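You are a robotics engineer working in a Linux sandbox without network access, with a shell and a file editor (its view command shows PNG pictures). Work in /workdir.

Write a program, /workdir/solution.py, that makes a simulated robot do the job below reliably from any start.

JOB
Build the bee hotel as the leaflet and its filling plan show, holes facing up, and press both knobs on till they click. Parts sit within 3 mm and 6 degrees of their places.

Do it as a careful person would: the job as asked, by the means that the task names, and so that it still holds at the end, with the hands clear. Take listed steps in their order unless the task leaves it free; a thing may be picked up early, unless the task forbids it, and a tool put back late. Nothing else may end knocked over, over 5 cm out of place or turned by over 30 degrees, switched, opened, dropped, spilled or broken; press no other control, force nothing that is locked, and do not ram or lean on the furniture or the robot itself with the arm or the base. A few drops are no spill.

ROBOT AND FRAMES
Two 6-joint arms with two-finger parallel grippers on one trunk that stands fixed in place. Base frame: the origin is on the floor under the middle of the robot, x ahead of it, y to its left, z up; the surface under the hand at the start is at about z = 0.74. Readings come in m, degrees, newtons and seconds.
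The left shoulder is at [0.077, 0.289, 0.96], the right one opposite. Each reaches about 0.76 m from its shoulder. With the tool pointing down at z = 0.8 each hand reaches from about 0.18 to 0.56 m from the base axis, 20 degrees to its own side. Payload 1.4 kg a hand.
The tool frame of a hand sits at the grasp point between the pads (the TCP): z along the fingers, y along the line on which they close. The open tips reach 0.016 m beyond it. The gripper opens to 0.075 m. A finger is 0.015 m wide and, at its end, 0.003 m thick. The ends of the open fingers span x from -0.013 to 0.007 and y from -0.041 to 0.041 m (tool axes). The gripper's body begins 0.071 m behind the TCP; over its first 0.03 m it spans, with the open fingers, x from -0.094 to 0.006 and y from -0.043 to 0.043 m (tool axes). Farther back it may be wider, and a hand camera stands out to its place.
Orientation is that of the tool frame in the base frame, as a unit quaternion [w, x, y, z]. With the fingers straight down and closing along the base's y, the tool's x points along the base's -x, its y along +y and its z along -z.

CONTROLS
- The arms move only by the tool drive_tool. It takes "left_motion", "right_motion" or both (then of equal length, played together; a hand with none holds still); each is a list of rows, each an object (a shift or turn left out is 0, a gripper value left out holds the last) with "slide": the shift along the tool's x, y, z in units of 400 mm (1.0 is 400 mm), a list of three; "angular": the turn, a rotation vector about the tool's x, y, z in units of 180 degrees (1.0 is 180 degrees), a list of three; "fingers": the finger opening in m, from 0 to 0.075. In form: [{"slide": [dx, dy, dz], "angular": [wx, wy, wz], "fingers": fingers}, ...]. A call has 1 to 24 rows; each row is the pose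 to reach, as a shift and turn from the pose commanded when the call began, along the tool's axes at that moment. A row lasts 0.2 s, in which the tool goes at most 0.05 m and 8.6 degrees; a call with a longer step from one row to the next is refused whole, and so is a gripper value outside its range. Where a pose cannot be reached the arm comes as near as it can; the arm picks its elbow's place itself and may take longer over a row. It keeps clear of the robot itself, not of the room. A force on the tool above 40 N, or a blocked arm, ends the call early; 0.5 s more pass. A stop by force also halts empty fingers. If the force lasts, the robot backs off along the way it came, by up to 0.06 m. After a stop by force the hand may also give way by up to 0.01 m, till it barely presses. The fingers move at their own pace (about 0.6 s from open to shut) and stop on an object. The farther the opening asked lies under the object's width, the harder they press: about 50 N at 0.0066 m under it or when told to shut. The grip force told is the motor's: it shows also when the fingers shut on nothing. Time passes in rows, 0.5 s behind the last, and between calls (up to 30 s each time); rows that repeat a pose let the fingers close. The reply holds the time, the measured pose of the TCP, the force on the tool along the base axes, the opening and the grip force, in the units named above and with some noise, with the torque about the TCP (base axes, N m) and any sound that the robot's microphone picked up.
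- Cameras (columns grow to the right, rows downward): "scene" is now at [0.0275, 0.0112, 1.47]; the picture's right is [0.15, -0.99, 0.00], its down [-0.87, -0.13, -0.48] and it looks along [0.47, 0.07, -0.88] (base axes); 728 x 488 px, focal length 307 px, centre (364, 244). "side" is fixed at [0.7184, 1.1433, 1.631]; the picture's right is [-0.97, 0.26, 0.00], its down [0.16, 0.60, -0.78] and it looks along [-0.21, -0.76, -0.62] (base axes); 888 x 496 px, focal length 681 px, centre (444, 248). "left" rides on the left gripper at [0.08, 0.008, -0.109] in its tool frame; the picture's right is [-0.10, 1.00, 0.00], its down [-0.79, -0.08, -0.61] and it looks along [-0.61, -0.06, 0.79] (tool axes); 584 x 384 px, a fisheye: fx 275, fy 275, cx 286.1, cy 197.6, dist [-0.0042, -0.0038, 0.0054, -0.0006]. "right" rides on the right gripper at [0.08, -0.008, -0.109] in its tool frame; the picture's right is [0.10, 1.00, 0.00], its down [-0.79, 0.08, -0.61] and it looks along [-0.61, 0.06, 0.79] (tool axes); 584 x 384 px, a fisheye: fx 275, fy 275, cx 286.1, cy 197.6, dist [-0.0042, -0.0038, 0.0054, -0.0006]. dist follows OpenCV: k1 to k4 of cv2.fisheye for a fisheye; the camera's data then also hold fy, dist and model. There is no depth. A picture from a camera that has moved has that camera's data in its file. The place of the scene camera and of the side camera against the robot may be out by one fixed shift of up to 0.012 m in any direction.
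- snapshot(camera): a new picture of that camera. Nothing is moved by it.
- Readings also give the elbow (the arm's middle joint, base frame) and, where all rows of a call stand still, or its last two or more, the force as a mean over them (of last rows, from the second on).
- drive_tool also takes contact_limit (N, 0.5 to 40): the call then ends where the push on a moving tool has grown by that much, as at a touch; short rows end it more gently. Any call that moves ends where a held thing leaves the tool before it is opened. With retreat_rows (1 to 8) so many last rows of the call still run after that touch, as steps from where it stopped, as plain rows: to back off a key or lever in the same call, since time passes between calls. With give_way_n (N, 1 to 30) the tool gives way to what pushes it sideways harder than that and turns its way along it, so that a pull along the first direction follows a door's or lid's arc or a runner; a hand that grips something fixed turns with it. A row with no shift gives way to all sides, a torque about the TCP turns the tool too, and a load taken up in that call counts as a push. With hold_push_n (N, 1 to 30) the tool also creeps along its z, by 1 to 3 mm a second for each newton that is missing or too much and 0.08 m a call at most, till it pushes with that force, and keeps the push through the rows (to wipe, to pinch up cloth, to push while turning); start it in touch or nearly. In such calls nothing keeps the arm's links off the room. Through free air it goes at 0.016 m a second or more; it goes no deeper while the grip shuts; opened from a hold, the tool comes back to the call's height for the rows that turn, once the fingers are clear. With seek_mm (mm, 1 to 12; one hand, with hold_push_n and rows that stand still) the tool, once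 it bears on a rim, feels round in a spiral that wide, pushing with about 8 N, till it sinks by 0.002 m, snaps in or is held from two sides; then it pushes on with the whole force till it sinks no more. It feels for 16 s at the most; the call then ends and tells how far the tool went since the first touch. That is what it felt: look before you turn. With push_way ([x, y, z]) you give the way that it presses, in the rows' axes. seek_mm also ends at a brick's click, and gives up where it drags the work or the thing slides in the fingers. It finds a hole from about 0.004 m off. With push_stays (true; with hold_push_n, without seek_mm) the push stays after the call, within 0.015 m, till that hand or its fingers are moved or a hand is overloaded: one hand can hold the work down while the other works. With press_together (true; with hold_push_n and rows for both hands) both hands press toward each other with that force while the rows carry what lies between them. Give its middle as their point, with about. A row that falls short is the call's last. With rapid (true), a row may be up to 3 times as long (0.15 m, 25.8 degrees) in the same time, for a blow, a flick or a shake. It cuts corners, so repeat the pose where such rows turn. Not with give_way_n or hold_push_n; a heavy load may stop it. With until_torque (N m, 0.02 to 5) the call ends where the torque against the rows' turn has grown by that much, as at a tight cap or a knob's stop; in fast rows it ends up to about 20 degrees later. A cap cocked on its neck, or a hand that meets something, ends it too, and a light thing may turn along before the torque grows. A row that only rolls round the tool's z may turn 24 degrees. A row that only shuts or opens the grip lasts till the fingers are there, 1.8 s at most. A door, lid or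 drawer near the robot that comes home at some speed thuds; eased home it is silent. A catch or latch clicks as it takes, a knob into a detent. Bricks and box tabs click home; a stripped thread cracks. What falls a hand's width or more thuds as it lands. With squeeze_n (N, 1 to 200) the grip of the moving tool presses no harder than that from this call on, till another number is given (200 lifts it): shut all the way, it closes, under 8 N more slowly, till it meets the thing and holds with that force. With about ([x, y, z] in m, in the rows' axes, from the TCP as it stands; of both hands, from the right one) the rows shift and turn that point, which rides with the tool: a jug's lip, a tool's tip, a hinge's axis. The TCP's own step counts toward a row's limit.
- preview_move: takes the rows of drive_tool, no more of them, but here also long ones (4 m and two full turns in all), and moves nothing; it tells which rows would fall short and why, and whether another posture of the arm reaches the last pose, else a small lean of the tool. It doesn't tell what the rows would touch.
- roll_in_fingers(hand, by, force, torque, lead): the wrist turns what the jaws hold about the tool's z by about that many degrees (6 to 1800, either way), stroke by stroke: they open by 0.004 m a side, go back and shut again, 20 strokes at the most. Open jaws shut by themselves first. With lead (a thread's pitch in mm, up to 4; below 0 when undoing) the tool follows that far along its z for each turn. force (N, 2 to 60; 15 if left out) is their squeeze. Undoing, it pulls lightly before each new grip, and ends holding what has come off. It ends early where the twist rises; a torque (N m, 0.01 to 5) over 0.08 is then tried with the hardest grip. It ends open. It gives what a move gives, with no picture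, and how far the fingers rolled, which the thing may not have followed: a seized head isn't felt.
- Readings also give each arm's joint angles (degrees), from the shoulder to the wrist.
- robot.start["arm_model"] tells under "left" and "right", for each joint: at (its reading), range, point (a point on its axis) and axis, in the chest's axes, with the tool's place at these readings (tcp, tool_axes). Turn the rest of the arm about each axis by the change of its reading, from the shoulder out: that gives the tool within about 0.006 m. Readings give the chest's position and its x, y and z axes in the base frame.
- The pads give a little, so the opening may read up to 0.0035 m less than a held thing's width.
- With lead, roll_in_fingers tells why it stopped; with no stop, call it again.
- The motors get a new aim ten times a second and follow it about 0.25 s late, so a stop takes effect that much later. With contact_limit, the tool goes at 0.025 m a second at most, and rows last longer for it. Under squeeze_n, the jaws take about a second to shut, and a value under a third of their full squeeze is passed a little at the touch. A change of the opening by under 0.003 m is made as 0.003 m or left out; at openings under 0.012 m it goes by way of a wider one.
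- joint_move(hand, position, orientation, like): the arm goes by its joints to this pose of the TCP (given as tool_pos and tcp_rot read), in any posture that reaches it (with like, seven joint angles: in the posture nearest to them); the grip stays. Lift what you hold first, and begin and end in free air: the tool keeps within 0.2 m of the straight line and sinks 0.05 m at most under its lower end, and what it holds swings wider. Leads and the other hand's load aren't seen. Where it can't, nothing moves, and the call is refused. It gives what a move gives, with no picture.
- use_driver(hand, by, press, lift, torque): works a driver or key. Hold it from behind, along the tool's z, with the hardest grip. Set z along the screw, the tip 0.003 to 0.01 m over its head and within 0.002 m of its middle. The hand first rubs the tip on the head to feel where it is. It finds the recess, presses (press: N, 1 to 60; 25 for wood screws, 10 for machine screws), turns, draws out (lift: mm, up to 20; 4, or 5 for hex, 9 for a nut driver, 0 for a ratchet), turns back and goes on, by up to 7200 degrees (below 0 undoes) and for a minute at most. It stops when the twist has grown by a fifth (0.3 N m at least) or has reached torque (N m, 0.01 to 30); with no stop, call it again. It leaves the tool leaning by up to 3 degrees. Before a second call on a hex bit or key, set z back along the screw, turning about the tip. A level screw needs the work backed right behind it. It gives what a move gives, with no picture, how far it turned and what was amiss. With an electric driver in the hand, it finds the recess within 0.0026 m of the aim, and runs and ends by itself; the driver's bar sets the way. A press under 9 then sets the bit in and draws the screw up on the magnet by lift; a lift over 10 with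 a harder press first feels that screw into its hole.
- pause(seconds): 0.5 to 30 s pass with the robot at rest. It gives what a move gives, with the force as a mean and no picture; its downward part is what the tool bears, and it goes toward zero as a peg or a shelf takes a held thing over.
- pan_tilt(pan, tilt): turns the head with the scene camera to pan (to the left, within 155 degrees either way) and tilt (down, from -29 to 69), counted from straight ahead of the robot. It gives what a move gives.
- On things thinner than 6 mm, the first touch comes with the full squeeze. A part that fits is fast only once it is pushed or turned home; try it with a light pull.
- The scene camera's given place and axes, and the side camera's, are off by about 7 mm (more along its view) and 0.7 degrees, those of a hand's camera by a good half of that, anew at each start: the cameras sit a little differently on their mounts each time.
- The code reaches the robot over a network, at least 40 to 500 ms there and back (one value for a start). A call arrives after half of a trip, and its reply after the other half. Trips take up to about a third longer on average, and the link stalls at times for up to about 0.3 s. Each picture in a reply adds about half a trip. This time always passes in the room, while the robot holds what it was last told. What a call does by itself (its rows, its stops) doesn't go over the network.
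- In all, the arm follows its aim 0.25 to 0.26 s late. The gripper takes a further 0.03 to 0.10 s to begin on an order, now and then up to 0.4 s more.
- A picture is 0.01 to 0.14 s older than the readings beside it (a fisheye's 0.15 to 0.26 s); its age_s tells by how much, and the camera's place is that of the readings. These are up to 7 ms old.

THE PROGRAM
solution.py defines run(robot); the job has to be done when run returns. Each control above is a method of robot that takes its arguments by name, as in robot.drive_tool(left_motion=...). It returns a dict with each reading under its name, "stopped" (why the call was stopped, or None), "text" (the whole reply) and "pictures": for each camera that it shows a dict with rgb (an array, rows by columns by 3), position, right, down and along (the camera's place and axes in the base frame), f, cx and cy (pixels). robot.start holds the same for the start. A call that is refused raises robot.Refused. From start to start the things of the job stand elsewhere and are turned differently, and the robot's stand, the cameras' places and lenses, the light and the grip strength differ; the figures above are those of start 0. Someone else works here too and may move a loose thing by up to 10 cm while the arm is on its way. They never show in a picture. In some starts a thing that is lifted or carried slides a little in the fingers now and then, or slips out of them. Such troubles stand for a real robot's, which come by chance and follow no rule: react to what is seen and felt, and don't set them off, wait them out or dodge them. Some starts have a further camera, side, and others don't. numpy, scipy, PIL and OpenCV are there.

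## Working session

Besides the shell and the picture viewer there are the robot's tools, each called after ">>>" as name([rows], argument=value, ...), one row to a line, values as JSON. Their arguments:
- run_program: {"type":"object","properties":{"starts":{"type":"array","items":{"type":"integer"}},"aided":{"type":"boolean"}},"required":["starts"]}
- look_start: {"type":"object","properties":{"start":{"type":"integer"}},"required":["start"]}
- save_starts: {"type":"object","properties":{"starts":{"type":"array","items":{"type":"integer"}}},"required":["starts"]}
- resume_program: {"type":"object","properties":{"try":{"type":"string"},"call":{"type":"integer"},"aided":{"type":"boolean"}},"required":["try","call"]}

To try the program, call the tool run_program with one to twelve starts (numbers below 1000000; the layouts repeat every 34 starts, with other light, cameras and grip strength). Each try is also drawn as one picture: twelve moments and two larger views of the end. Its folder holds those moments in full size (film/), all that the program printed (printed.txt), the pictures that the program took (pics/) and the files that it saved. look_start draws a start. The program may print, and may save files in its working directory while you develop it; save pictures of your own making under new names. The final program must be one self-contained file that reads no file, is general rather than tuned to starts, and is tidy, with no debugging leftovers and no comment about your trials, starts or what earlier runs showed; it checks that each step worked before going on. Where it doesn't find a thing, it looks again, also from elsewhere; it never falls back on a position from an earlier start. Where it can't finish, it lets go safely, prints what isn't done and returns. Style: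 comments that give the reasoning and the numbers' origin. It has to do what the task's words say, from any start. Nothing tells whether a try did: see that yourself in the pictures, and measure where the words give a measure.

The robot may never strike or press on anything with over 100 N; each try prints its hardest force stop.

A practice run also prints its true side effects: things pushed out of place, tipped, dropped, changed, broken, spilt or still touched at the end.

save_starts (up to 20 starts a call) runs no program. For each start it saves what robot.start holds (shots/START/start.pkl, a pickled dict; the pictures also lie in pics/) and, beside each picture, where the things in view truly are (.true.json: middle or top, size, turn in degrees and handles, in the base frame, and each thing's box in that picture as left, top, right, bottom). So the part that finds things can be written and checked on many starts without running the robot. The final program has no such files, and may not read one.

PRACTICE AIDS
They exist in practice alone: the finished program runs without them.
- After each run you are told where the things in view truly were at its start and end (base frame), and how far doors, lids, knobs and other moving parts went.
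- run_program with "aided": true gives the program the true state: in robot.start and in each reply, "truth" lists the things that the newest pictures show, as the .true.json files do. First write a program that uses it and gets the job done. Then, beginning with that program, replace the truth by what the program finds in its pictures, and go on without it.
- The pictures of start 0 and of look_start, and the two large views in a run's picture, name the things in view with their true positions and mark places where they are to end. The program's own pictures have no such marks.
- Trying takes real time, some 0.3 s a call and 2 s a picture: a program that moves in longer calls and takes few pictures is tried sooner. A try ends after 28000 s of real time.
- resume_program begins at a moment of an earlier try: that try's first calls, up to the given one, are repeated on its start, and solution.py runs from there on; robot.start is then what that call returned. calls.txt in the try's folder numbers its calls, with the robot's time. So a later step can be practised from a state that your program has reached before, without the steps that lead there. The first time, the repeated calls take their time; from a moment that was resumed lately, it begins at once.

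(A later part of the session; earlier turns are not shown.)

>>> run_program(starts=[34,35,36,37,38,39,40,41,42,43,44,45], aided=true)

```text
start 34: the program ran to its end; ended at 60 s after 25 calls; force stops 0; side effects: none; picture: runs/010_start34/film.png
truly, at the start (base frame, m): long divider middle [0.337, -0.184, 0.776], turned -97.0 degrees; short divider middle [0.422, -0.195, 0.776], turned -97.0 degrees; long divider middle [0.379, -0.19, 0.776], turned -97.0 degrees; short divider middle [0.465, -0.201, 0.776], turned -97.0 degrees; drilled block middle [0.592, -0.358, 0.782], turned 135.0 degrees; clay block middle [0.533, 0.27, 0.782], turned -15.0 degrees; drilled block middle [0.298, -0.368, 0.782], turned 44.0 degrees; reed bundle middle [0.487, -0.397, 0.782], turned 177.0 degrees; drilled log middle [0.267, -0.095, 0.783], turned 101.0 degrees; reed bundle middle [0.54, -0.222, 0.782], turned -109.0 degrees; drilled log middle [0.392, 0.527, 0.783], turned 60.0 degrees; reed bundle middle [0.271, 0.012, 0.782], turned -3.0 degrees; drilled block middle [0.554, 0.378, 0.782], turned 103.0 degrees; bird guard middle [0.372, 0.339, 0.754], turned -94.0 degrees; red knob middle [0.472, 0.537, 0.751], turned 63.0 degrees; red knob middle [0.244, 0.335, 0.751], turned 92.0 degrees
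truly, at the end (base frame, m): long divider middle [0.337, -0.184, 0.776], turned -97.0 degrees; short divider middle [0.422, -0.195, 0.776], turned -97.0 degrees; long divider middle [0.379, -0.19, 0.776], turned -97.0 degrees; short divider middle [0.465, -0.201, 0.776], turned -97.0 degrees; drilled block middle [0.592, -0.358, 0.782], turned 135.0 degrees; clay block middle [0.533, 0.27, 0.782], turned -15.0 degrees; drilled block middle [0.298, -0.368, 0.782], turned 44.0 degrees; reed bundle middle [0.487, -0.397, 0.782], turned 177.0 degrees; drilled log middle [0.267, -0.095, 0.783], turned 101.0 degrees; reed bundle middle [0.54, -0.222, 0.782], turned -109.0 degrees; drilled log middle [0.392, 0.527, 0.783], turned 60.0 degrees; reed bundle middle [0.271, 0.012, 0.782], turned -3.0 degrees; drilled block middle [0.554, 0.378, 0.782], turned 103.0 degrees; bird guard middle [0.372, 0.339, 0.754], turned -94.0 degrees; red knob middle [0.472, 0.537, 0.751], turned 63.0 degrees; red knob middle [0.244, 0.335, 0.751], turned 92.0 degrees

start 35: the program ran to its end; ended at 61 s after 25 calls; force stops 0; side effects: none; picture: runs/010_start35/film.png
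truly, at the start (base frame, m): long divider middle [0.269, -0.308, 0.776], turned -91.0 degrees; short divider middle [0.355, -0.309, 0.776], turned -91.0 degrees; long divider middle [0.312, -0.309, 0.776], turned -91.0 degrees; short divider middle [0.398, -0.31, 0.776], turned -91.0 degrees; drilled block middle [0.459, -0.395, 0.782], turned -94.0 degrees; clay block middle [0.528, 0.144, 0.782], turned -167.0 degrees; drilled block middle [0.284, -0.454, 0.782], turned 148.0 degrees; reed bundle middle [0.379, -0.441, 0.782], turned 81.0 degrees; drilled log middle [0.531, -0.228, 0.783], turned 73.0 degrees; reed bundle middle [0.527, -0.432, 0.782], turned 102.0 degrees; drilled log middle [0.563, 0.343, 0.783], turned -137.0 degrees; reed bundle middle [0.516, -0.302, 0.782], turned -76.0 degrees; drilled block middle [0.38, 0.48, 0.782], turned -143.0 degrees; bird guard middle [0.369, 0.217, 0.754], turned -90.0 degrees; red knob middle [0.51, 0.27, 0.751], turned 100.0 degrees; red knob middle [0.271, 0.4, 0.751], turned 170.0 degrees
truly, at the end (base frame, m): long divider middle [0.269, -0.308, 0.776], turned -91.0 degrees; short divider middle [0.355, -0.309, 0.776], turned -91.0 degrees; long divider middle [0.312, -0.309, 0.776], turned -91.0 degrees; short divider middle [0.398, -0.31, 0.776], turned -91.0 degrees; drilled block middle [0.459, -0.395, 0.782], turned -94.0 degrees; clay block middle [0.528, 0.144, 0.782], turned -167.0 degrees; drilled block middle [0.284, -0.454, 0.782], turned 148.0 degrees; reed bundle middle [0.379, -0.441, 0.782], turned 81.0 degrees; drilled log middle [0.531, -0.228, 0.783], turned 73.0 degrees; reed bundle middle [0.527, -0.432, 0.782], turned 102.0 degrees; drilled log middle [0.563, 0.343, 0.783],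 turned -137.0 degrees; reed bundle middle [0.516, -0.302, 0.782], turned -76.0 degrees; drilled block middle [0.38, 0.48, 0.782], turned -143.0 degrees; bird guard middle [0.369, 0.217, 0.754], turned -90.0 degrees; red knob middle [0.51, 0.27, 0.751], turned 100.0 degrees; red knob middle [0.271, 0.4, 0.751], turned 170.0 degrees

start 36: the program ran to its end; ended at 64 s after 25 calls; force stops 0; side effects: none; picture: runs/010_start36/film.png
truly, at the start (base frame, m): long divider middle [0.204, -0.471, 0.776], turned -90.0 degrees; short divider middle [0.29, -0.471, 0.776], turned -90.0 degrees; long divider middle [0.247, -0.471, 0.776], turned -90.0 degrees; short divider middle [0.333, -0.471, 0.776], turned -90.0 degrees; drilled block middle [0.411, -0.562, 0.782], turned -5.0 degrees; clay block middle [0.442, 0.013, 0.782], turned 5.0 degrees; drilled block middle [0.38, -0.625, 0.782], turned -89.0 degrees; reed bundle middle [0.484, -0.536, 0.782], turned -163.0 degrees; drilled log middle [0.431, -0.316, 0.783], turned -82.0 degrees; reed bundle middle [0.465, -0.409, 0.782], turned 145.0 degrees; drilled log middle [0.353, 0.299, 0.783], turned 34.0 degrees; reed bundle middle [0.527, -0.319, 0.782], turned -144.0 degrees; drilled block middle [0.551, 0.186, 0.782], turned -174.0 degrees; bird guard middle [0.284, 0.128, 0.754], turned -90.0 degrees; red knob middle [0.582, 0.257, 0.751], turned 141.0 degrees; red knob middle [0.223, 0.368, 0.751], turned 53.0 degrees
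truly, at the end (base frame, m): long divider middle [0.204, -0.471, 0.776], turned -90.0 degrees; short divider middle [0.29, -0.471, 0.776], turned -90.0 degrees; long divider middle [0.247, -0.471, 0.776], turned -90.0 degrees; short divider middle [0.333, -0.471, 0.776], turned -90.0 degrees; drilled block middle [0.411, -0.562, 0.782], turned -5.0 degrees; clay block middle [0.442, 0.013, 0.782], turned 5.0 degrees; drilled block middle [0.38, -0.625, 0.782], turned -89.0 degrees; reed bundle middle [0.484, -0.536, 0.782], turned -163.0 degrees; drilled log middle [0.431, -0.316, 0.783], turned -82.0 degrees; reed bundle middle [0.465, -0.409, 0.782], turned 145.0 degrees; drilled log middle [0.353, 0.299, 0.783], turned 34.0 degrees; reed bundle middle [0.527, -0.319, 0.782], turned -144.0 degrees; drilled block middle [0.551, 0.186, 0.782], turned -174.0 degrees; bird guard middle [0.284, 0.128, 0.754], turned -90.0 degrees; red knob middle [0.582, 0.257, 0.751], turned 141.0 degrees; red knob middle [0.223, 0.368, 0.751], turned 53.0 degrees

start 37: the program crashed; ended at 0 s after 1 calls; force stops 0; side effects: none; picture: runs/010_start37/film.png
truly, at the start (base frame, m): long divider middle [0.291, -0.481, 0.776], turned -63.0 degrees; short divider middle [0.368, -0.443, 0.776], turned -63.0 degrees; long divider middle [0.329, -0.462, 0.776], turned -63.0 degrees; short divider middle [0.406, -0.423, 0.776], turned -63.0 degrees; drilled block middle [0.505, -0.453, 0.782], turned 86.0 degrees; clay block middle [0.545, 0.116, 0.782], turned -106.0 degrees; drilled block middle [0.498, -0.375, 0.782], turned 8.0 degrees; reed bundle middle [0.51, -0.538, 0.782], turned -47.0 degrees; drilled log middle [0.569, -0.446, 0.783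], turned -101.0 degrees; reed bundle middle [0.483, -0.622, 0.782], turned 69.0 degrees; drilled log middle [0.668, 0.112, 0.783], turned 1.0 degrees; reed bundle middle [0.259, -0.273, 0.782], turned -92.0 degrees; drilled block middle [0.693, 0.265, 0.782], turned -60.0 degrees; bird guard middle [0.351, 0.149, 0.754], turned 90.0 degrees; red knob middle [0.393, 0.335, 0.751], turned -169.0 degrees; red knob middle [0.305, 0.338, 0.751], turned -59.0 degrees
truly, at the end (base frame, m): long divider middle [0.291, -0.481, 0.776], turned -63.0 degrees; short divider middle [0.368, -0.443, 0.776], turned -63.0 degrees; long divider middle [0.329, -0.462, 0.776], turned -63.0 degrees; short divider middle [0.406, -0.423, 0.776], turned -63.0 degrees; drilled block middle [0.505, -0.453, 0.782], turned 86.0 degrees; clay block middle [0.545, 0.116, 0.782], turned -106.0 degrees; drilled block middle [0.498, -0.375, 0.782], turned 8.0 degrees; reed bundle middle [0.51, -0.538, 0.782], turned -47.0 degrees; drilled log middle [0.569, -0.446, 0.783], turned -101.0 degrees; reed bundle middle [0.483, -0.622, 0.782], turned 69.0 degrees; drilled log middle [0.668, 0.112, 0.783], turned 1.0 degrees; reed bundle middle [0.259, -0.273, 0.782], turned -92.0 degrees; drilled block middle [0.693, 0.265, 0.782], turned -60.0 degrees; bird guard middle [0.351, 0.149, 0.754], turned 90.0 degrees; red knob middle [0.393, 0.335, 0.751], turned -169.0 degrees; red knob middle [0.305, 0.338, 0.751], turned -59.0 degrees
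Traceback (most recent call last):
  File "solution.py", line 756, in run
    try: _run(rec)
         ~~~~^^^^^
  File "solution.py", line 720, in run
    go(a,np.linspace(a.angles,park(h),20));a.synchronise()
    ~~^^^^^^^^^^^^^^^^^^^^^^^^^^^^^^^^^^^^
  File "solution.py", line 717, in go
    q0=a.angles;ok=a.follow(way,**k);robot.log[-1].update(hand=a.hand,goal=a.goal,aim=a.aim,q=a.angles,dir=a.lean,d=a.goal-q0,top=k.get('top',1))
                   ~~~~~~~~^^^^^^^^^
  File "solution.py", line 684, in follow
    return self.send(aims, opening)
           ~~~~~~~~~^^^^^^^^^^^^^^^
  File "solution.py", line 694, in send
    self.read(self.robot.drive_tool(**{self.hand + "_motion": rows}))
              ~~~~~~~~~~~~~~~~~~~~~^^^^^^^^^^^^^^^^^^^^^^^^^^^^^^^^^
  File "solution.py", line 746, in call
    try: rep = f(**kw)
               ~^^^^^^
Refused: 0.0751 is not a number from 0 to 0.075

start 38: the program ran to its end; ended at 61 s after 25 calls; force stops 0; side effects: none; picture: runs/010_start38/film.png
truly, at the start (base frame, m): long divider middle [0.278, -0.296, 0.776], turned -104.0 degrees; short divider middle [0.361, -0.317, 0.776], turned -104.0 degrees; long divider middle [0.319, -0.306, 0.776], turned -104.0 degrees; short divider middle [0.403, -0.327, 0.776], turned -104.0 degrees; drilled block middle [0.583, -0.384, 0.782], turned -158.0 degrees; clay block middle [0.497, 0.255, 0.782], turned 110.0 degrees; drilled block middle [0.492, -0.305, 0.782], turned -100.0 degrees; reed bundle middle [0.364, -0.473, 0.782], turned 156.0 degrees; drilled log middle [0.266, -0.024, 0.783], turned -100.0 degrees; reed bundle middle [0.48, -0.159, 0.782], turned -88.0 degrees; drilled log middle [0.376, 0.445, 0.783], turned 113.0 degrees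; reed bundle middle [0.575, -0.186, 0.782], turned 84.0 degrees; drilled block middle [0.644, 0.336, 0.782], turned -72.0 degrees; bird guard middle [0.33, 0.255, 0.754], turned -92.0 degrees; red knob middle [0.5, 0.438, 0.751], turned -24.0 degrees; red knob middle [0.242, 0.454, 0.751], turned 160.0 degrees
truly, at the end (base frame, m): long divider middle [0.278, -0.296, 0.776], turned -104.0 degrees; short divider middle [0.361, -0.317, 0.776], turned -104.0 degrees; long divider middle [0.319, -0.306, 0.776], turned -104.0 degrees; short divider middle [0.403, -0.327, 0.776], turned -104.0 degrees; drilled block middle [0.583, -0.384, 0.782], turned -158.0 degrees; clay block middle [0.497, 0.255, 0.782], turned 110.0 degrees; drilled block middle [0.492, -0.305, 0.782], turned -100.0 degrees; reed bundle middle [0.364, -0.473, 0.782], turned 156.0 degrees; drilled log middle [0.266, -0.024, 0.783], turned -100.0 degrees; reed bundle middle [0.48, -0.159, 0.782], turned -88.0 degrees; drilled log middle [0.376, 0.445, 0.783], turned 113.0 degrees; reed bundle middle [0.575, -0.186, 0.782], turned 84.0 degrees; drilled block middle [0.644, 0.336, 0.782], turned -72.0 degrees; bird guard middle [0.33, 0.255, 0.754], turned -92.0 degrees; red knob middle [0.5, 0.438, 0.751], turned -24.0 degrees; red knob middle [0.242, 0.454, 0.751], turned 160.0 degrees

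start 39: the program ran to its end; ended at 68 s after 25 calls; force stops 0; side effects: none; picture: runs/010_start39/film.png
truly, at the start (base frame, m): long divider middle [0.287, -0.17, 0.776], turned -84.0 degrees; short divider middle [0.373, -0.161, 0.776], turned -84.0 degrees; long divider middle [0.33, -0.165, 0.776], turned -84.0 degrees; short divider middle [0.415, -0.157, 0.776], turned -84.0 degrees; drilled block middle [0.517, -0.28, 0.782], turned 6.0 degrees; clay block middle [0.618, 0.36, 0.782], turned 166.0 degrees; drilled block middle [0.502, -0.198, 0.782], turned -87.0 degrees; reed bundle middle [0.431, -0.364, 0.782], turned 108.0 degrees; drilled log middle [0.62, -0.243, 0.783], turned -163.0 degrees; reed bundle middle [0.631, -0.17, 0.782], turned -18.0 degrees; drilled log middle [0.631, 0.568, 0.783], turned -17.0 degrees; reed bundle middle [0.493, -0.1, 0.782], turned -69.0 degrees; drilled block middle [0.422, 0.556, 0.782], turned 142.0 degrees; bird guard middle [0.363, 0.364, 0.754], turned -84.0 degrees; red knob middle [0.526, 0.347, 0.751], turned -55.0 degrees; red knob middle [0.327, 0.602, 0.751], turned -2.0 degrees
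truly, at the end (base frame, m): long divider middle [0.287, -0.17, 0.776], turned -84.0 degrees; short divider middle [0.373, -0.161, 0.776], turned -84.0 degrees; long divider middle [0.33, -0.165, 0.776], turned -84.0 degrees; short divider middle [0.415, -0.157, 0.776], turned -84.0 degrees; drilled block middle [0.517, -0.28, 0.782], turned 6.0 degrees; clay block middle [0.618, 0.36, 0.782], turned 166.0 degrees; drilled block middle [0.502, -0.198, 0.782], turned -87.0 degrees; reed bundle middle [0.431, -0.364, 0.782], turned 108.0 degrees; drilled log middle [0.62, -0.243, 0.783], turned -163.0 degrees; reed bundle middle [0.631, -0.17, 0.782], turned -18.0 degrees; drilled log middle [0.631, 0.568, 0.783], turned -17.0 degrees; reed bundle middle [0.493, -0.1, 0.782], turned -69.0 degrees; drilled block middle [0.422, 0.556, 0.782], turned 142.0 degrees; bird guard middle [0.363, 0.364, 0.754], turned -84.0 degrees; red knob middle [0.526, 0.347, 0.751], turned -55.0 degrees; red knob middle [0.327, 0.602, 0.751], turned -2.0 degrees

start 40: the program crashed; ended at 0 s after 1 calls; force stops 0; side effects: none; picture: runs/010_start40/film.png
truly, at the start (base frame, m): long divider middle [0.235, -0.2, 0.776], turned -128.0 degrees; short divider middle [0.303, -0.253, 0.776], turned -128.0 degrees; long divider middle [0.269, -0.227, 0.776], turned -128.0 degrees; short divider middle [0.337, -0.279, 0.776], turned -128.0 degrees; drilled block middle [0.456, -0.164, 0.782], turned 32.0 degrees; clay block middle [0.449, 0.256, 0.782], turned -123.0 degrees; drilled block middle [0.436, -0.301, 0.782], turned -168.0 degrees; reed bundle middle [0.456, -0.427, 0.782], turned 179.0 degrees; drilled log middle [0.517, -0.282, 0.783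], turned 161.0 degrees; reed bundle middle [0.388, -0.424, 0.782], turned -74.0 degrees; drilled log middle [0.465, 0.53, 0.783], turned 173.0 degrees; reed bundle middle [0.202, 0.041, 0.782], turned -9.0 degrees; drilled block middle [0.567, 0.497, 0.782], turned -50.0 degrees; bird guard middle [0.306, 0.319, 0.754], turned -93.0 degrees; red knob middle [0.323, 0.605, 0.751], turned 51.0 degrees; red knob middle [0.515, 0.255, 0.751], turned -104.0 degrees
truly, at the end (base frame, m): long divider middle [0.235, -0.2, 0.776], turned -128.0 degrees; short divider middle [0.303, -0.253, 0.776], turned -128.0 degrees; long divider middle [0.269, -0.227, 0.776], turned -128.0 degrees; short divider middle [0.337, -0.279, 0.776], turned -128.0 degrees; drilled block middle [0.456, -0.164, 0.782], turned 32.0 degrees; clay block middle [0.449, 0.256, 0.782], turned -123.0 degrees; drilled block middle [0.436, -0.301, 0.782], turned -168.0 degrees; reed bundle middle [0.456, -0.427, 0.782], turned 179.0 degrees; drilled log middle [0.517, -0.282, 0.783], turned 161.0 degrees; reed bundle middle [0.388, -0.424, 0.782], turned -74.0 degrees; drilled log middle [0.465, 0.53, 0.783], turned 173.0 degrees; reed bundle middle [0.202, 0.041, 0.782], turned -9.0 degrees; drilled block middle [0.567, 0.497, 0.782], turned -50.0 degrees; bird guard middle [0.306, 0.319, 0.754], turned -93.0 degrees; red knob middle [0.323, 0.605, 0.751], turned 51.0 degrees; red knob middle [0.515, 0.255, 0.751], turned -104.0 degrees
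Traceback (most recent call last):
  File "solution.py", line 756, in run
    try: _run(rec)
         ~~~~^^^^^
  File "solution.py", line 720, in run
    go(a,np.linspace(a.angles,park(h),20));a.synchronise()
    ~~^^^^^^^^^^^^^^^^^^^^^^^^^^^^^^^^^^^^
  File "solution.py", line 717, in go
    q0=a.angles;ok=a.follow(way,**k);robot.log[-1].update(hand=a.hand,goal=a.goal,aim=a.aim,q=a.angles,dir=a.lean,d=a.goal-q0,top=k.get('top',1))
                   ~~~~~~~~^^^^^^^^^
  File "solution.py", line 684, in follow
    return self.send(aims, opening)
           ~~~~~~~~~^^^^^^^^^^^^^^^
  File "solution.py", line 694, in send
    self.read(self.robot.drive_tool(**{self.hand + "_motion": rows}))
              ~~~~~~~~~~~~~~~~~~~~~^^^^^^^^^^^^^^^^^^^^^^^^^^^^^^^^^
  File "solution.py", line 746, in call
    try: rep = f(**kw)
               ~^^^^^^
Refused: 0.0752 is not a number from 0 to 0.075

start 41: the program crashed; ended at 0 s after 1 calls; force stops 0; side effects: none; picture: runs/010_start41/film.png
truly, at the start (base frame, m): long divider middle [0.25, -0.304, 0.776], turned -80.0 degrees; short divider middle [0.335, -0.289, 0.776], turned -80.0 degrees; long divider middle [0.292, -0.296, 0.776], turned -80.0 degrees; short divider middle [0.377, -0.281, 0.776], turned -80.0 degrees; drilled block middle [0.418, -0.421, 0.782], turned -65.0 degrees; clay block middle [0.532, 0.319, 0.782], turned 166.0 degrees; drilled block middle [0.25, -0.471, 0.782], turned -15.0 degrees; reed bundle middle [0.593, -0.389, 0.782], turned -166.0 degrees; drilled log middle [0.463, -0.223, 0.783], turned 111.0 degrees; reed bundle middle [0.494, -0.307, 0.782], turned -144.0 degrees; drilled log middle [0.507, 0.156, 0.783], turned -8.0 degrees; reed bundle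 middle [0.603, -0.236, 0.782], turned 9.0 degrees; drilled block middle [0.364, 0.459, 0.782], turned 155.0 degrees; bird guard middle [0.34, 0.216, 0.754], turned -98.0 degrees; red knob middle [0.286, 0.483, 0.751], turned 105.0 degrees; red knob middle [0.545, 0.41, 0.751], turned -89.0 degrees
truly, at the end (base frame, m): long divider middle [0.25, -0.304, 0.776], turned -80.0 degrees; short divider middle [0.335, -0.289, 0.776], turned -80.0 degrees; long divider middle [0.292, -0.296, 0.776], turned -80.0 degrees; short divider middle [0.377, -0.281, 0.776], turned -80.0 degrees; drilled block middle [0.418, -0.421, 0.782], turned -65.0 degrees; clay block middle [0.532, 0.319, 0.782], turned 166.0 degrees; drilled block middle [0.25, -0.471, 0.782], turned -15.0 degrees; reed bundle middle [0.593, -0.389, 0.782], turned -166.0 degrees; drilled log middle [0.463, -0.223, 0.783], turned 111.0 degrees; reed bundle middle [0.494, -0.307, 0.782], turned -144.0 degrees; drilled log middle [0.507, 0.156, 0.783], turned -8.0 degrees; reed bundle middle [0.603, -0.236, 0.782], turned 9.0 degrees; drilled block middle [0.364, 0.459, 0.782], turned 155.0 degrees; bird guard middle [0.34, 0.216, 0.754], turned -98.0 degrees; red knob middle [0.286, 0.483, 0.751], turned 105.0 degrees; red knob middle [0.545, 0.41, 0.751], turned -89.0 degrees
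Traceback (most recent call last):
  File "solution.py", line 756, in run
    try: _run(rec)
         ~~~~^^^^^
  File "solution.py", line 720, in run
    go(a,np.linspace(a.angles,park(h),20));a.synchronise()
    ~~^^^^^^^^^^^^^^^^^^^^^^^^^^^^^^^^^^^^
  File "solution.py", line 717, in go
    q0=a.angles;ok=a.follow(way,**k);robot.log[-1].update(hand=a.hand,goal=a.goal,aim=a.aim,q=a.angles,dir=a.lean,d=a.goal-q0,top=k.get('top',1))
                   ~~~~~~~~^^^^^^^^^
  File "solution.py", line 684, in follow
    return self.send(aims, opening)
           ~~~~~~~~~^^^^^^^^^^^^^^^
  File "solution.py", line 694, in send
    self.read(self.robot.drive_tool(**{self.hand + "_motion": rows}))
              ~~~~~~~~~~~~~~~~~~~~~^^^^^^^^^^^^^^^^^^^^^^^^^^^^^^^^^
  File "solution.py", line 746, in call
    try: rep = f(**kw)
               ~^^^^^^
Refused: 0.0751 is not a number from 0 to 0.075

start 42: the program ran to its end; ended at 62 s after 25 calls; force stops 0; side effects: none; picture: runs/010_start42/film.png
truly, at the start (base frame, m): long divider middle [0.298, -0.309, 0.776], turned -86.0 degrees; short divider middle [0.384, -0.302, 0.776], turned -86.0 degrees; long divider middle [0.341, -0.305, 0.776], turned -86.0 degrees; short divider middle [0.427, -0.299, 0.776], turned -86.0 degrees; drilled block middle [0.37, -0.17, 0.782], turned -53.0 degrees; clay block middle [0.572, 0.176, 0.782], turned 68.0 degrees; drilled block middle [0.361, -0.455, 0.782], turned 59.0 degrees; reed bundle middle [0.537, -0.302, 0.782], turned -145.0 degrees; drilled log middle [0.509, -0.226, 0.783], turned -21.0 degrees; reed bundle middle [0.629, -0.283, 0.782], turned -27.0 degrees; drilled log middle [0.659, 0.267, 0.783], turned 42.0 degrees; reed bundle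 middle [0.539, -0.431, 0.782], turned 94.0 degrees; drilled block middle [0.444, 0.508, 0.782], turned 7.0 degrees; bird guard middle [0.41, 0.297, 0.754], turned -101.0 degrees; red knob middle [0.576, 0.386, 0.751], turned 39.0 degrees; red knob middle [0.625, 0.469, 0.751], turned -27.0 degrees
truly, at the end (base frame, m): long divider middle [0.298, -0.309, 0.776], turned -86.0 degrees; short divider middle [0.384, -0.302, 0.776], turned -86.0 degrees; long divider middle [0.341, -0.305, 0.776], turned -86.0 degrees; short divider middle [0.427, -0.299, 0.776], turned -86.0 degrees; drilled block middle [0.37, -0.17, 0.782], turned -53.0 degrees; clay block middle [0.572, 0.176, 0.782], turned 68.0 degrees; drilled block middle [0.361, -0.455, 0.782], turned 59.0 degrees; reed bundle middle [0.537, -0.302, 0.782], turned -145.0 degrees; drilled log middle [0.509, -0.226, 0.783], turned -21.0 degrees; reed bundle middle [0.629, -0.283, 0.782], turned -27.0 degrees; drilled log middle [0.659, 0.267, 0.783], turned 42.0 degrees; reed bundle middle [0.539, -0.431, 0.782], turned 94.0 degrees; drilled block middle [0.444, 0.508, 0.782], turned 7.0 degrees; bird guard middle [0.41, 0.297, 0.754], turned -101.0 degrees; red knob middle [0.576, 0.386, 0.751], turned 39.0 degrees; red knob middle [0.625, 0.469, 0.751], turned -27.0 degrees

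start 43: the program crashed; ended at 0 s after 1 calls; force stops 0; side effects: none; picture: runs/010_start43/film.png
truly, at the start (base frame, m): long divider middle [0.205, -0.397, 0.776], turned -75.0 degrees; short divider middle [0.289, -0.375, 0.776], turned -75.0 degrees; long divider middle [0.247, -0.386, 0.776], turned -75.0 degrees; short divider middle [0.33, -0.364, 0.776], turned -75.0 degrees; drilled block middle [0.543, -0.38, 0.782], turned -99.0 degrees; clay block middle [0.212, -0.133, 0.782], turned -55.0 degrees; drilled block middle [0.396, -0.536, 0.782], turned -123.0 degrees; reed bundle middle [0.319, -0.561, 0.782], turned -144.0 degrees; drilled log middle [0.189, -0.239, 0.783], turned 77.0 degrees; reed bundle middle [0.44, -0.412, 0.782], turned -162.0 degrees; drilled log middle [0.439, 0.083, 0.783], turned 41.0 degrees; reed bundle middle [0.421, -0.299, 0.782], turned -99.0 degrees; drilled block middle [0.53, 0.276, 0.782], turned -20.0 degrees; bird guard middle [0.268, 0.201, 0.754], turned -97.0 degrees; red knob middle [0.521, 0.112, 0.751], turned 69.0 degrees; red knob middle [0.37, 0.371, 0.751], turned -168.0 degrees
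truly, at the end (base frame, m): long divider middle [0.205, -0.397, 0.776], turned -75.0 degrees; short divider middle [0.289, -0.375, 0.776], turned -75.0 degrees; long divider middle [0.247, -0.386, 0.776], turned -75.0 degrees; short divider middle [0.33, -0.364, 0.776], turned -75.0 degrees; drilled block middle [0.543, -0.38, 0.782], turned -99.0 degrees; clay block middle [0.212, -0.133, 0.782], turned -55.0 degrees; drilled block middle [0.396, -0.536, 0.782], turned -123.0 degrees; reed bundle middle [0.319, -0.561, 0.782], turned -144.0 degrees; drilled log middle [0.189, -0.239, 0.783], turned 77.0 degrees; reed bundle middle [0.44, -0.412, 0.782], turned -162.0 degrees; drilled log middle [0.439, 0.083, 0.783], turned 41.0 degrees; reed bundle middle [0.421, -0.299, 0.782], turned -99.0 degrees; drilled block middle [0.53, 0.276, 0.782], turned -20.0 degrees; bird guard middle [0.268, 0.201, 0.754], turned -97.0 degrees; red knob middle [0.521, 0.112, 0.751], turned 69.0 degrees; red knob middle [0.37, 0.371, 0.751], turned -168.0 degrees
Traceback (most recent call last):
  File "solution.py", line 756, in run
    try: _run(rec)
         ~~~~^^^^^
  File "solution.py", line 720, in run
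    go(a,np.linspace(a.angles,park(h),20));a.synchronise()
    ~~^^^^^^^^^^^^^^^^^^^^^^^^^^^^^^^^^^^^
  File "solution.py", line 717, in go
    q0=a.angles;ok=a.follow(way,**k);robot.log[-1].update(hand=a.hand,goal=a.goal,aim=a.aim,q=a.angles,dir=a.lean,d=a.goal-q0,top=k.get('top',1))
                   ~~~~~~~~^^^^^^^^^
  File "solution.py", line 684, in follow
    return self.send(aims, opening)
           ~~~~~~~~~^^^^^^^^^^^^^^^
  File "solution.py", line 694, in send
    self.read(self.robot.drive_tool(**{self.hand + "_motion": rows}))
              ~~~~~~~~~~~~~~~~~~~~~^^^^^^^^^^^^^^^^^^^^^^^^^^^^^^^^^
  File "solution.py", line 746, in call
    try: rep = f(**kw)
               ~^^^^^^
Refused: 0.0752 is not a number from 0 to 0.075

start 44: the program ran to its end; ended at 60 s after 25 calls; force stops 0; side effects: none; picture: runs/010_start44/film.png
truly, at the start (base frame, m): long divider middle [0.319, -0.296, 0.776], turned -81.0 degrees; short divider middle [0.404, -0.282, 0.776], turned -81.0 degrees; long divider middle [0.361, -0.289, 0.776], turned -81.0 degrees; short divider middle [0.446, -0.275, 0.776], turned -81.0 degrees; drilled block middle [0.526, -0.304, 0.782], turned 153.0 degrees; clay block middle [0.63, 0.138, 0.782], turned 40.0 degrees; drilled block middle [0.345, -0.492, 0.782], turned -57.0 degrees; reed bundle middle [0.641, -0.471, 0.782], turned 52.0 degrees; drilled log middle [0.282, -0.09, 0.783], turned 77.0 degrees; reed bundle middle [0.599, -0.387, 0.782], turned -68.0 degrees; drilled log middle [0.292, 0.413, 0.783], turned 160.0 degrees; reed bundle middle [0.615, -0.228, 0.782], turned -177.0 degrees; drilled block middle [0.677, 0.322, 0.782], turned 30.0 degrees; bird guard middle [0.444, 0.235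, 0.754], turned -4.0 degrees; red knob middle [0.531, 0.381, 0.751], turned 112.0 degrees; red knob middle [0.455, 0.409, 0.751], turned -34.0 degrees
truly, at the end (base frame, m): long divider middle [0.319, -0.296, 0.776], turned -81.0 degrees; short divider middle [0.404, -0.282, 0.776], turned -81.0 degrees; long divider middle [0.361, -0.289, 0.776], turned -81.0 degrees; short divider middle [0.446, -0.275, 0.776], turned -81.0 degrees; drilled block middle [0.526, -0.304, 0.782], turned 153.0 degrees; clay block middle [0.63, 0.138, 0.782], turned 40.0 degrees; drilled block middle [0.345, -0.492, 0.782], turned -57.0 degrees; reed bundle middle [0.641, -0.471, 0.782], turned 52.0 degrees; drilled log middle [0.282, -0.09, 0.783], turned 77.0 degrees; reed bundle middle [0.599, -0.387, 0.782], turned -68.0 degrees; drilled log middle [0.292, 0.413, 0.783], turned 160.0 degrees; reed bundle middle [0.615, -0.228, 0.782], turned -177.0 degrees; drilled block middle [0.677, 0.322, 0.782], turned 30.0 degrees; bird guard middle [0.444, 0.235, 0.754], turned -4.0 degrees; red knob middle [0.531, 0.381, 0.751], turned 112.0 degrees; red knob middle [0.455, 0.409, 0.751], turned -34.0 degrees

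start 45: the program ran to its end; ended at 69 s after 25 calls; force stops 0; side effects: none; picture: runs/010_start45/film.png
truly, at the start (base frame, m): long divider middle [0.279, -0.376, 0.776], turned -92.0 degrees; short divider middle [0.365, -0.38, 0.776], turned -92.0 degrees; long divider middle [0.322, -0.378, 0.776], turned -92.0 degrees; short divider middle [0.408, -0.382, 0.776], turned -92.0 degrees; drilled block middle [0.475, -0.519, 0.782], turned 105.0 degrees; clay block middle [0.549, 0.149, 0.782], turned 129.0 degrees; drilled block middle [0.411, -0.251, 0.782], turned -106.0 degrees; reed bundle middle [0.605, -0.426, 0.782], turned 0.0 degrees; drilled log middle [0.485, -0.284, 0.783], turned 11.0 degrees; reed bundle middle [0.527, -0.396, 0.782], turned -51.0 degrees; drilled log middle [0.538, 0.23, 0.783], turned -117.0 degrees; reed bundle middle [0.594, -0.232, 0.782], turned 161.0 degrees; drilled block middle [0.572, 0.372, 0.782], turned 152.0 degrees; bird guard middle [0.346, 0.237, 0.754], turned -90.0 degrees; red knob middle [0.493, 0.444, 0.751], turned 173.0 degrees; red knob middle [0.67, 0.255, 0.751], turned -120.0 degrees
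truly, at the end (base frame, m): long divider middle [0.279, -0.376, 0.776], turned -92.0 degrees; short divider middle [0.365, -0.38, 0.776], turned -92.0 degrees; long divider middle [0.322, -0.378, 0.776], turned -92.0 degrees; short divider middle [0.408, -0.382, 0.776], turned -92.0 degrees; drilled block middle [0.475, -0.519, 0.782], turned 105.0 degrees; clay block middle [0.549, 0.149, 0.782], turned 129.0 degrees; drilled block middle [0.411, -0.251, 0.782], turned -106.0 degrees; reed bundle middle [0.605, -0.426, 0.782], turned 0.0 degrees; drilled log middle [0.485, -0.284, 0.783], turned 11.0 degrees; reed bundle middle [0.527, -0.396, 0.782], turned -51.0 degrees; drilled log middle [0.538, 0.23, 0.783], turned -117.0 degrees; reed bundle middle [0.594, -0.232, 0.782], turned 161.0 degrees; drilled block middle [0.572, 0.372, 0.782], turned 152.0 degrees; bird guard middle [0.346, 0.237, 0.754], turned -90.0 degrees; red knob middle [0.493, 0.444, 0.751], turned 173.0 degrees; red knob middle [0.67, 0.255, 0.751], turned -120.0 degrees
```

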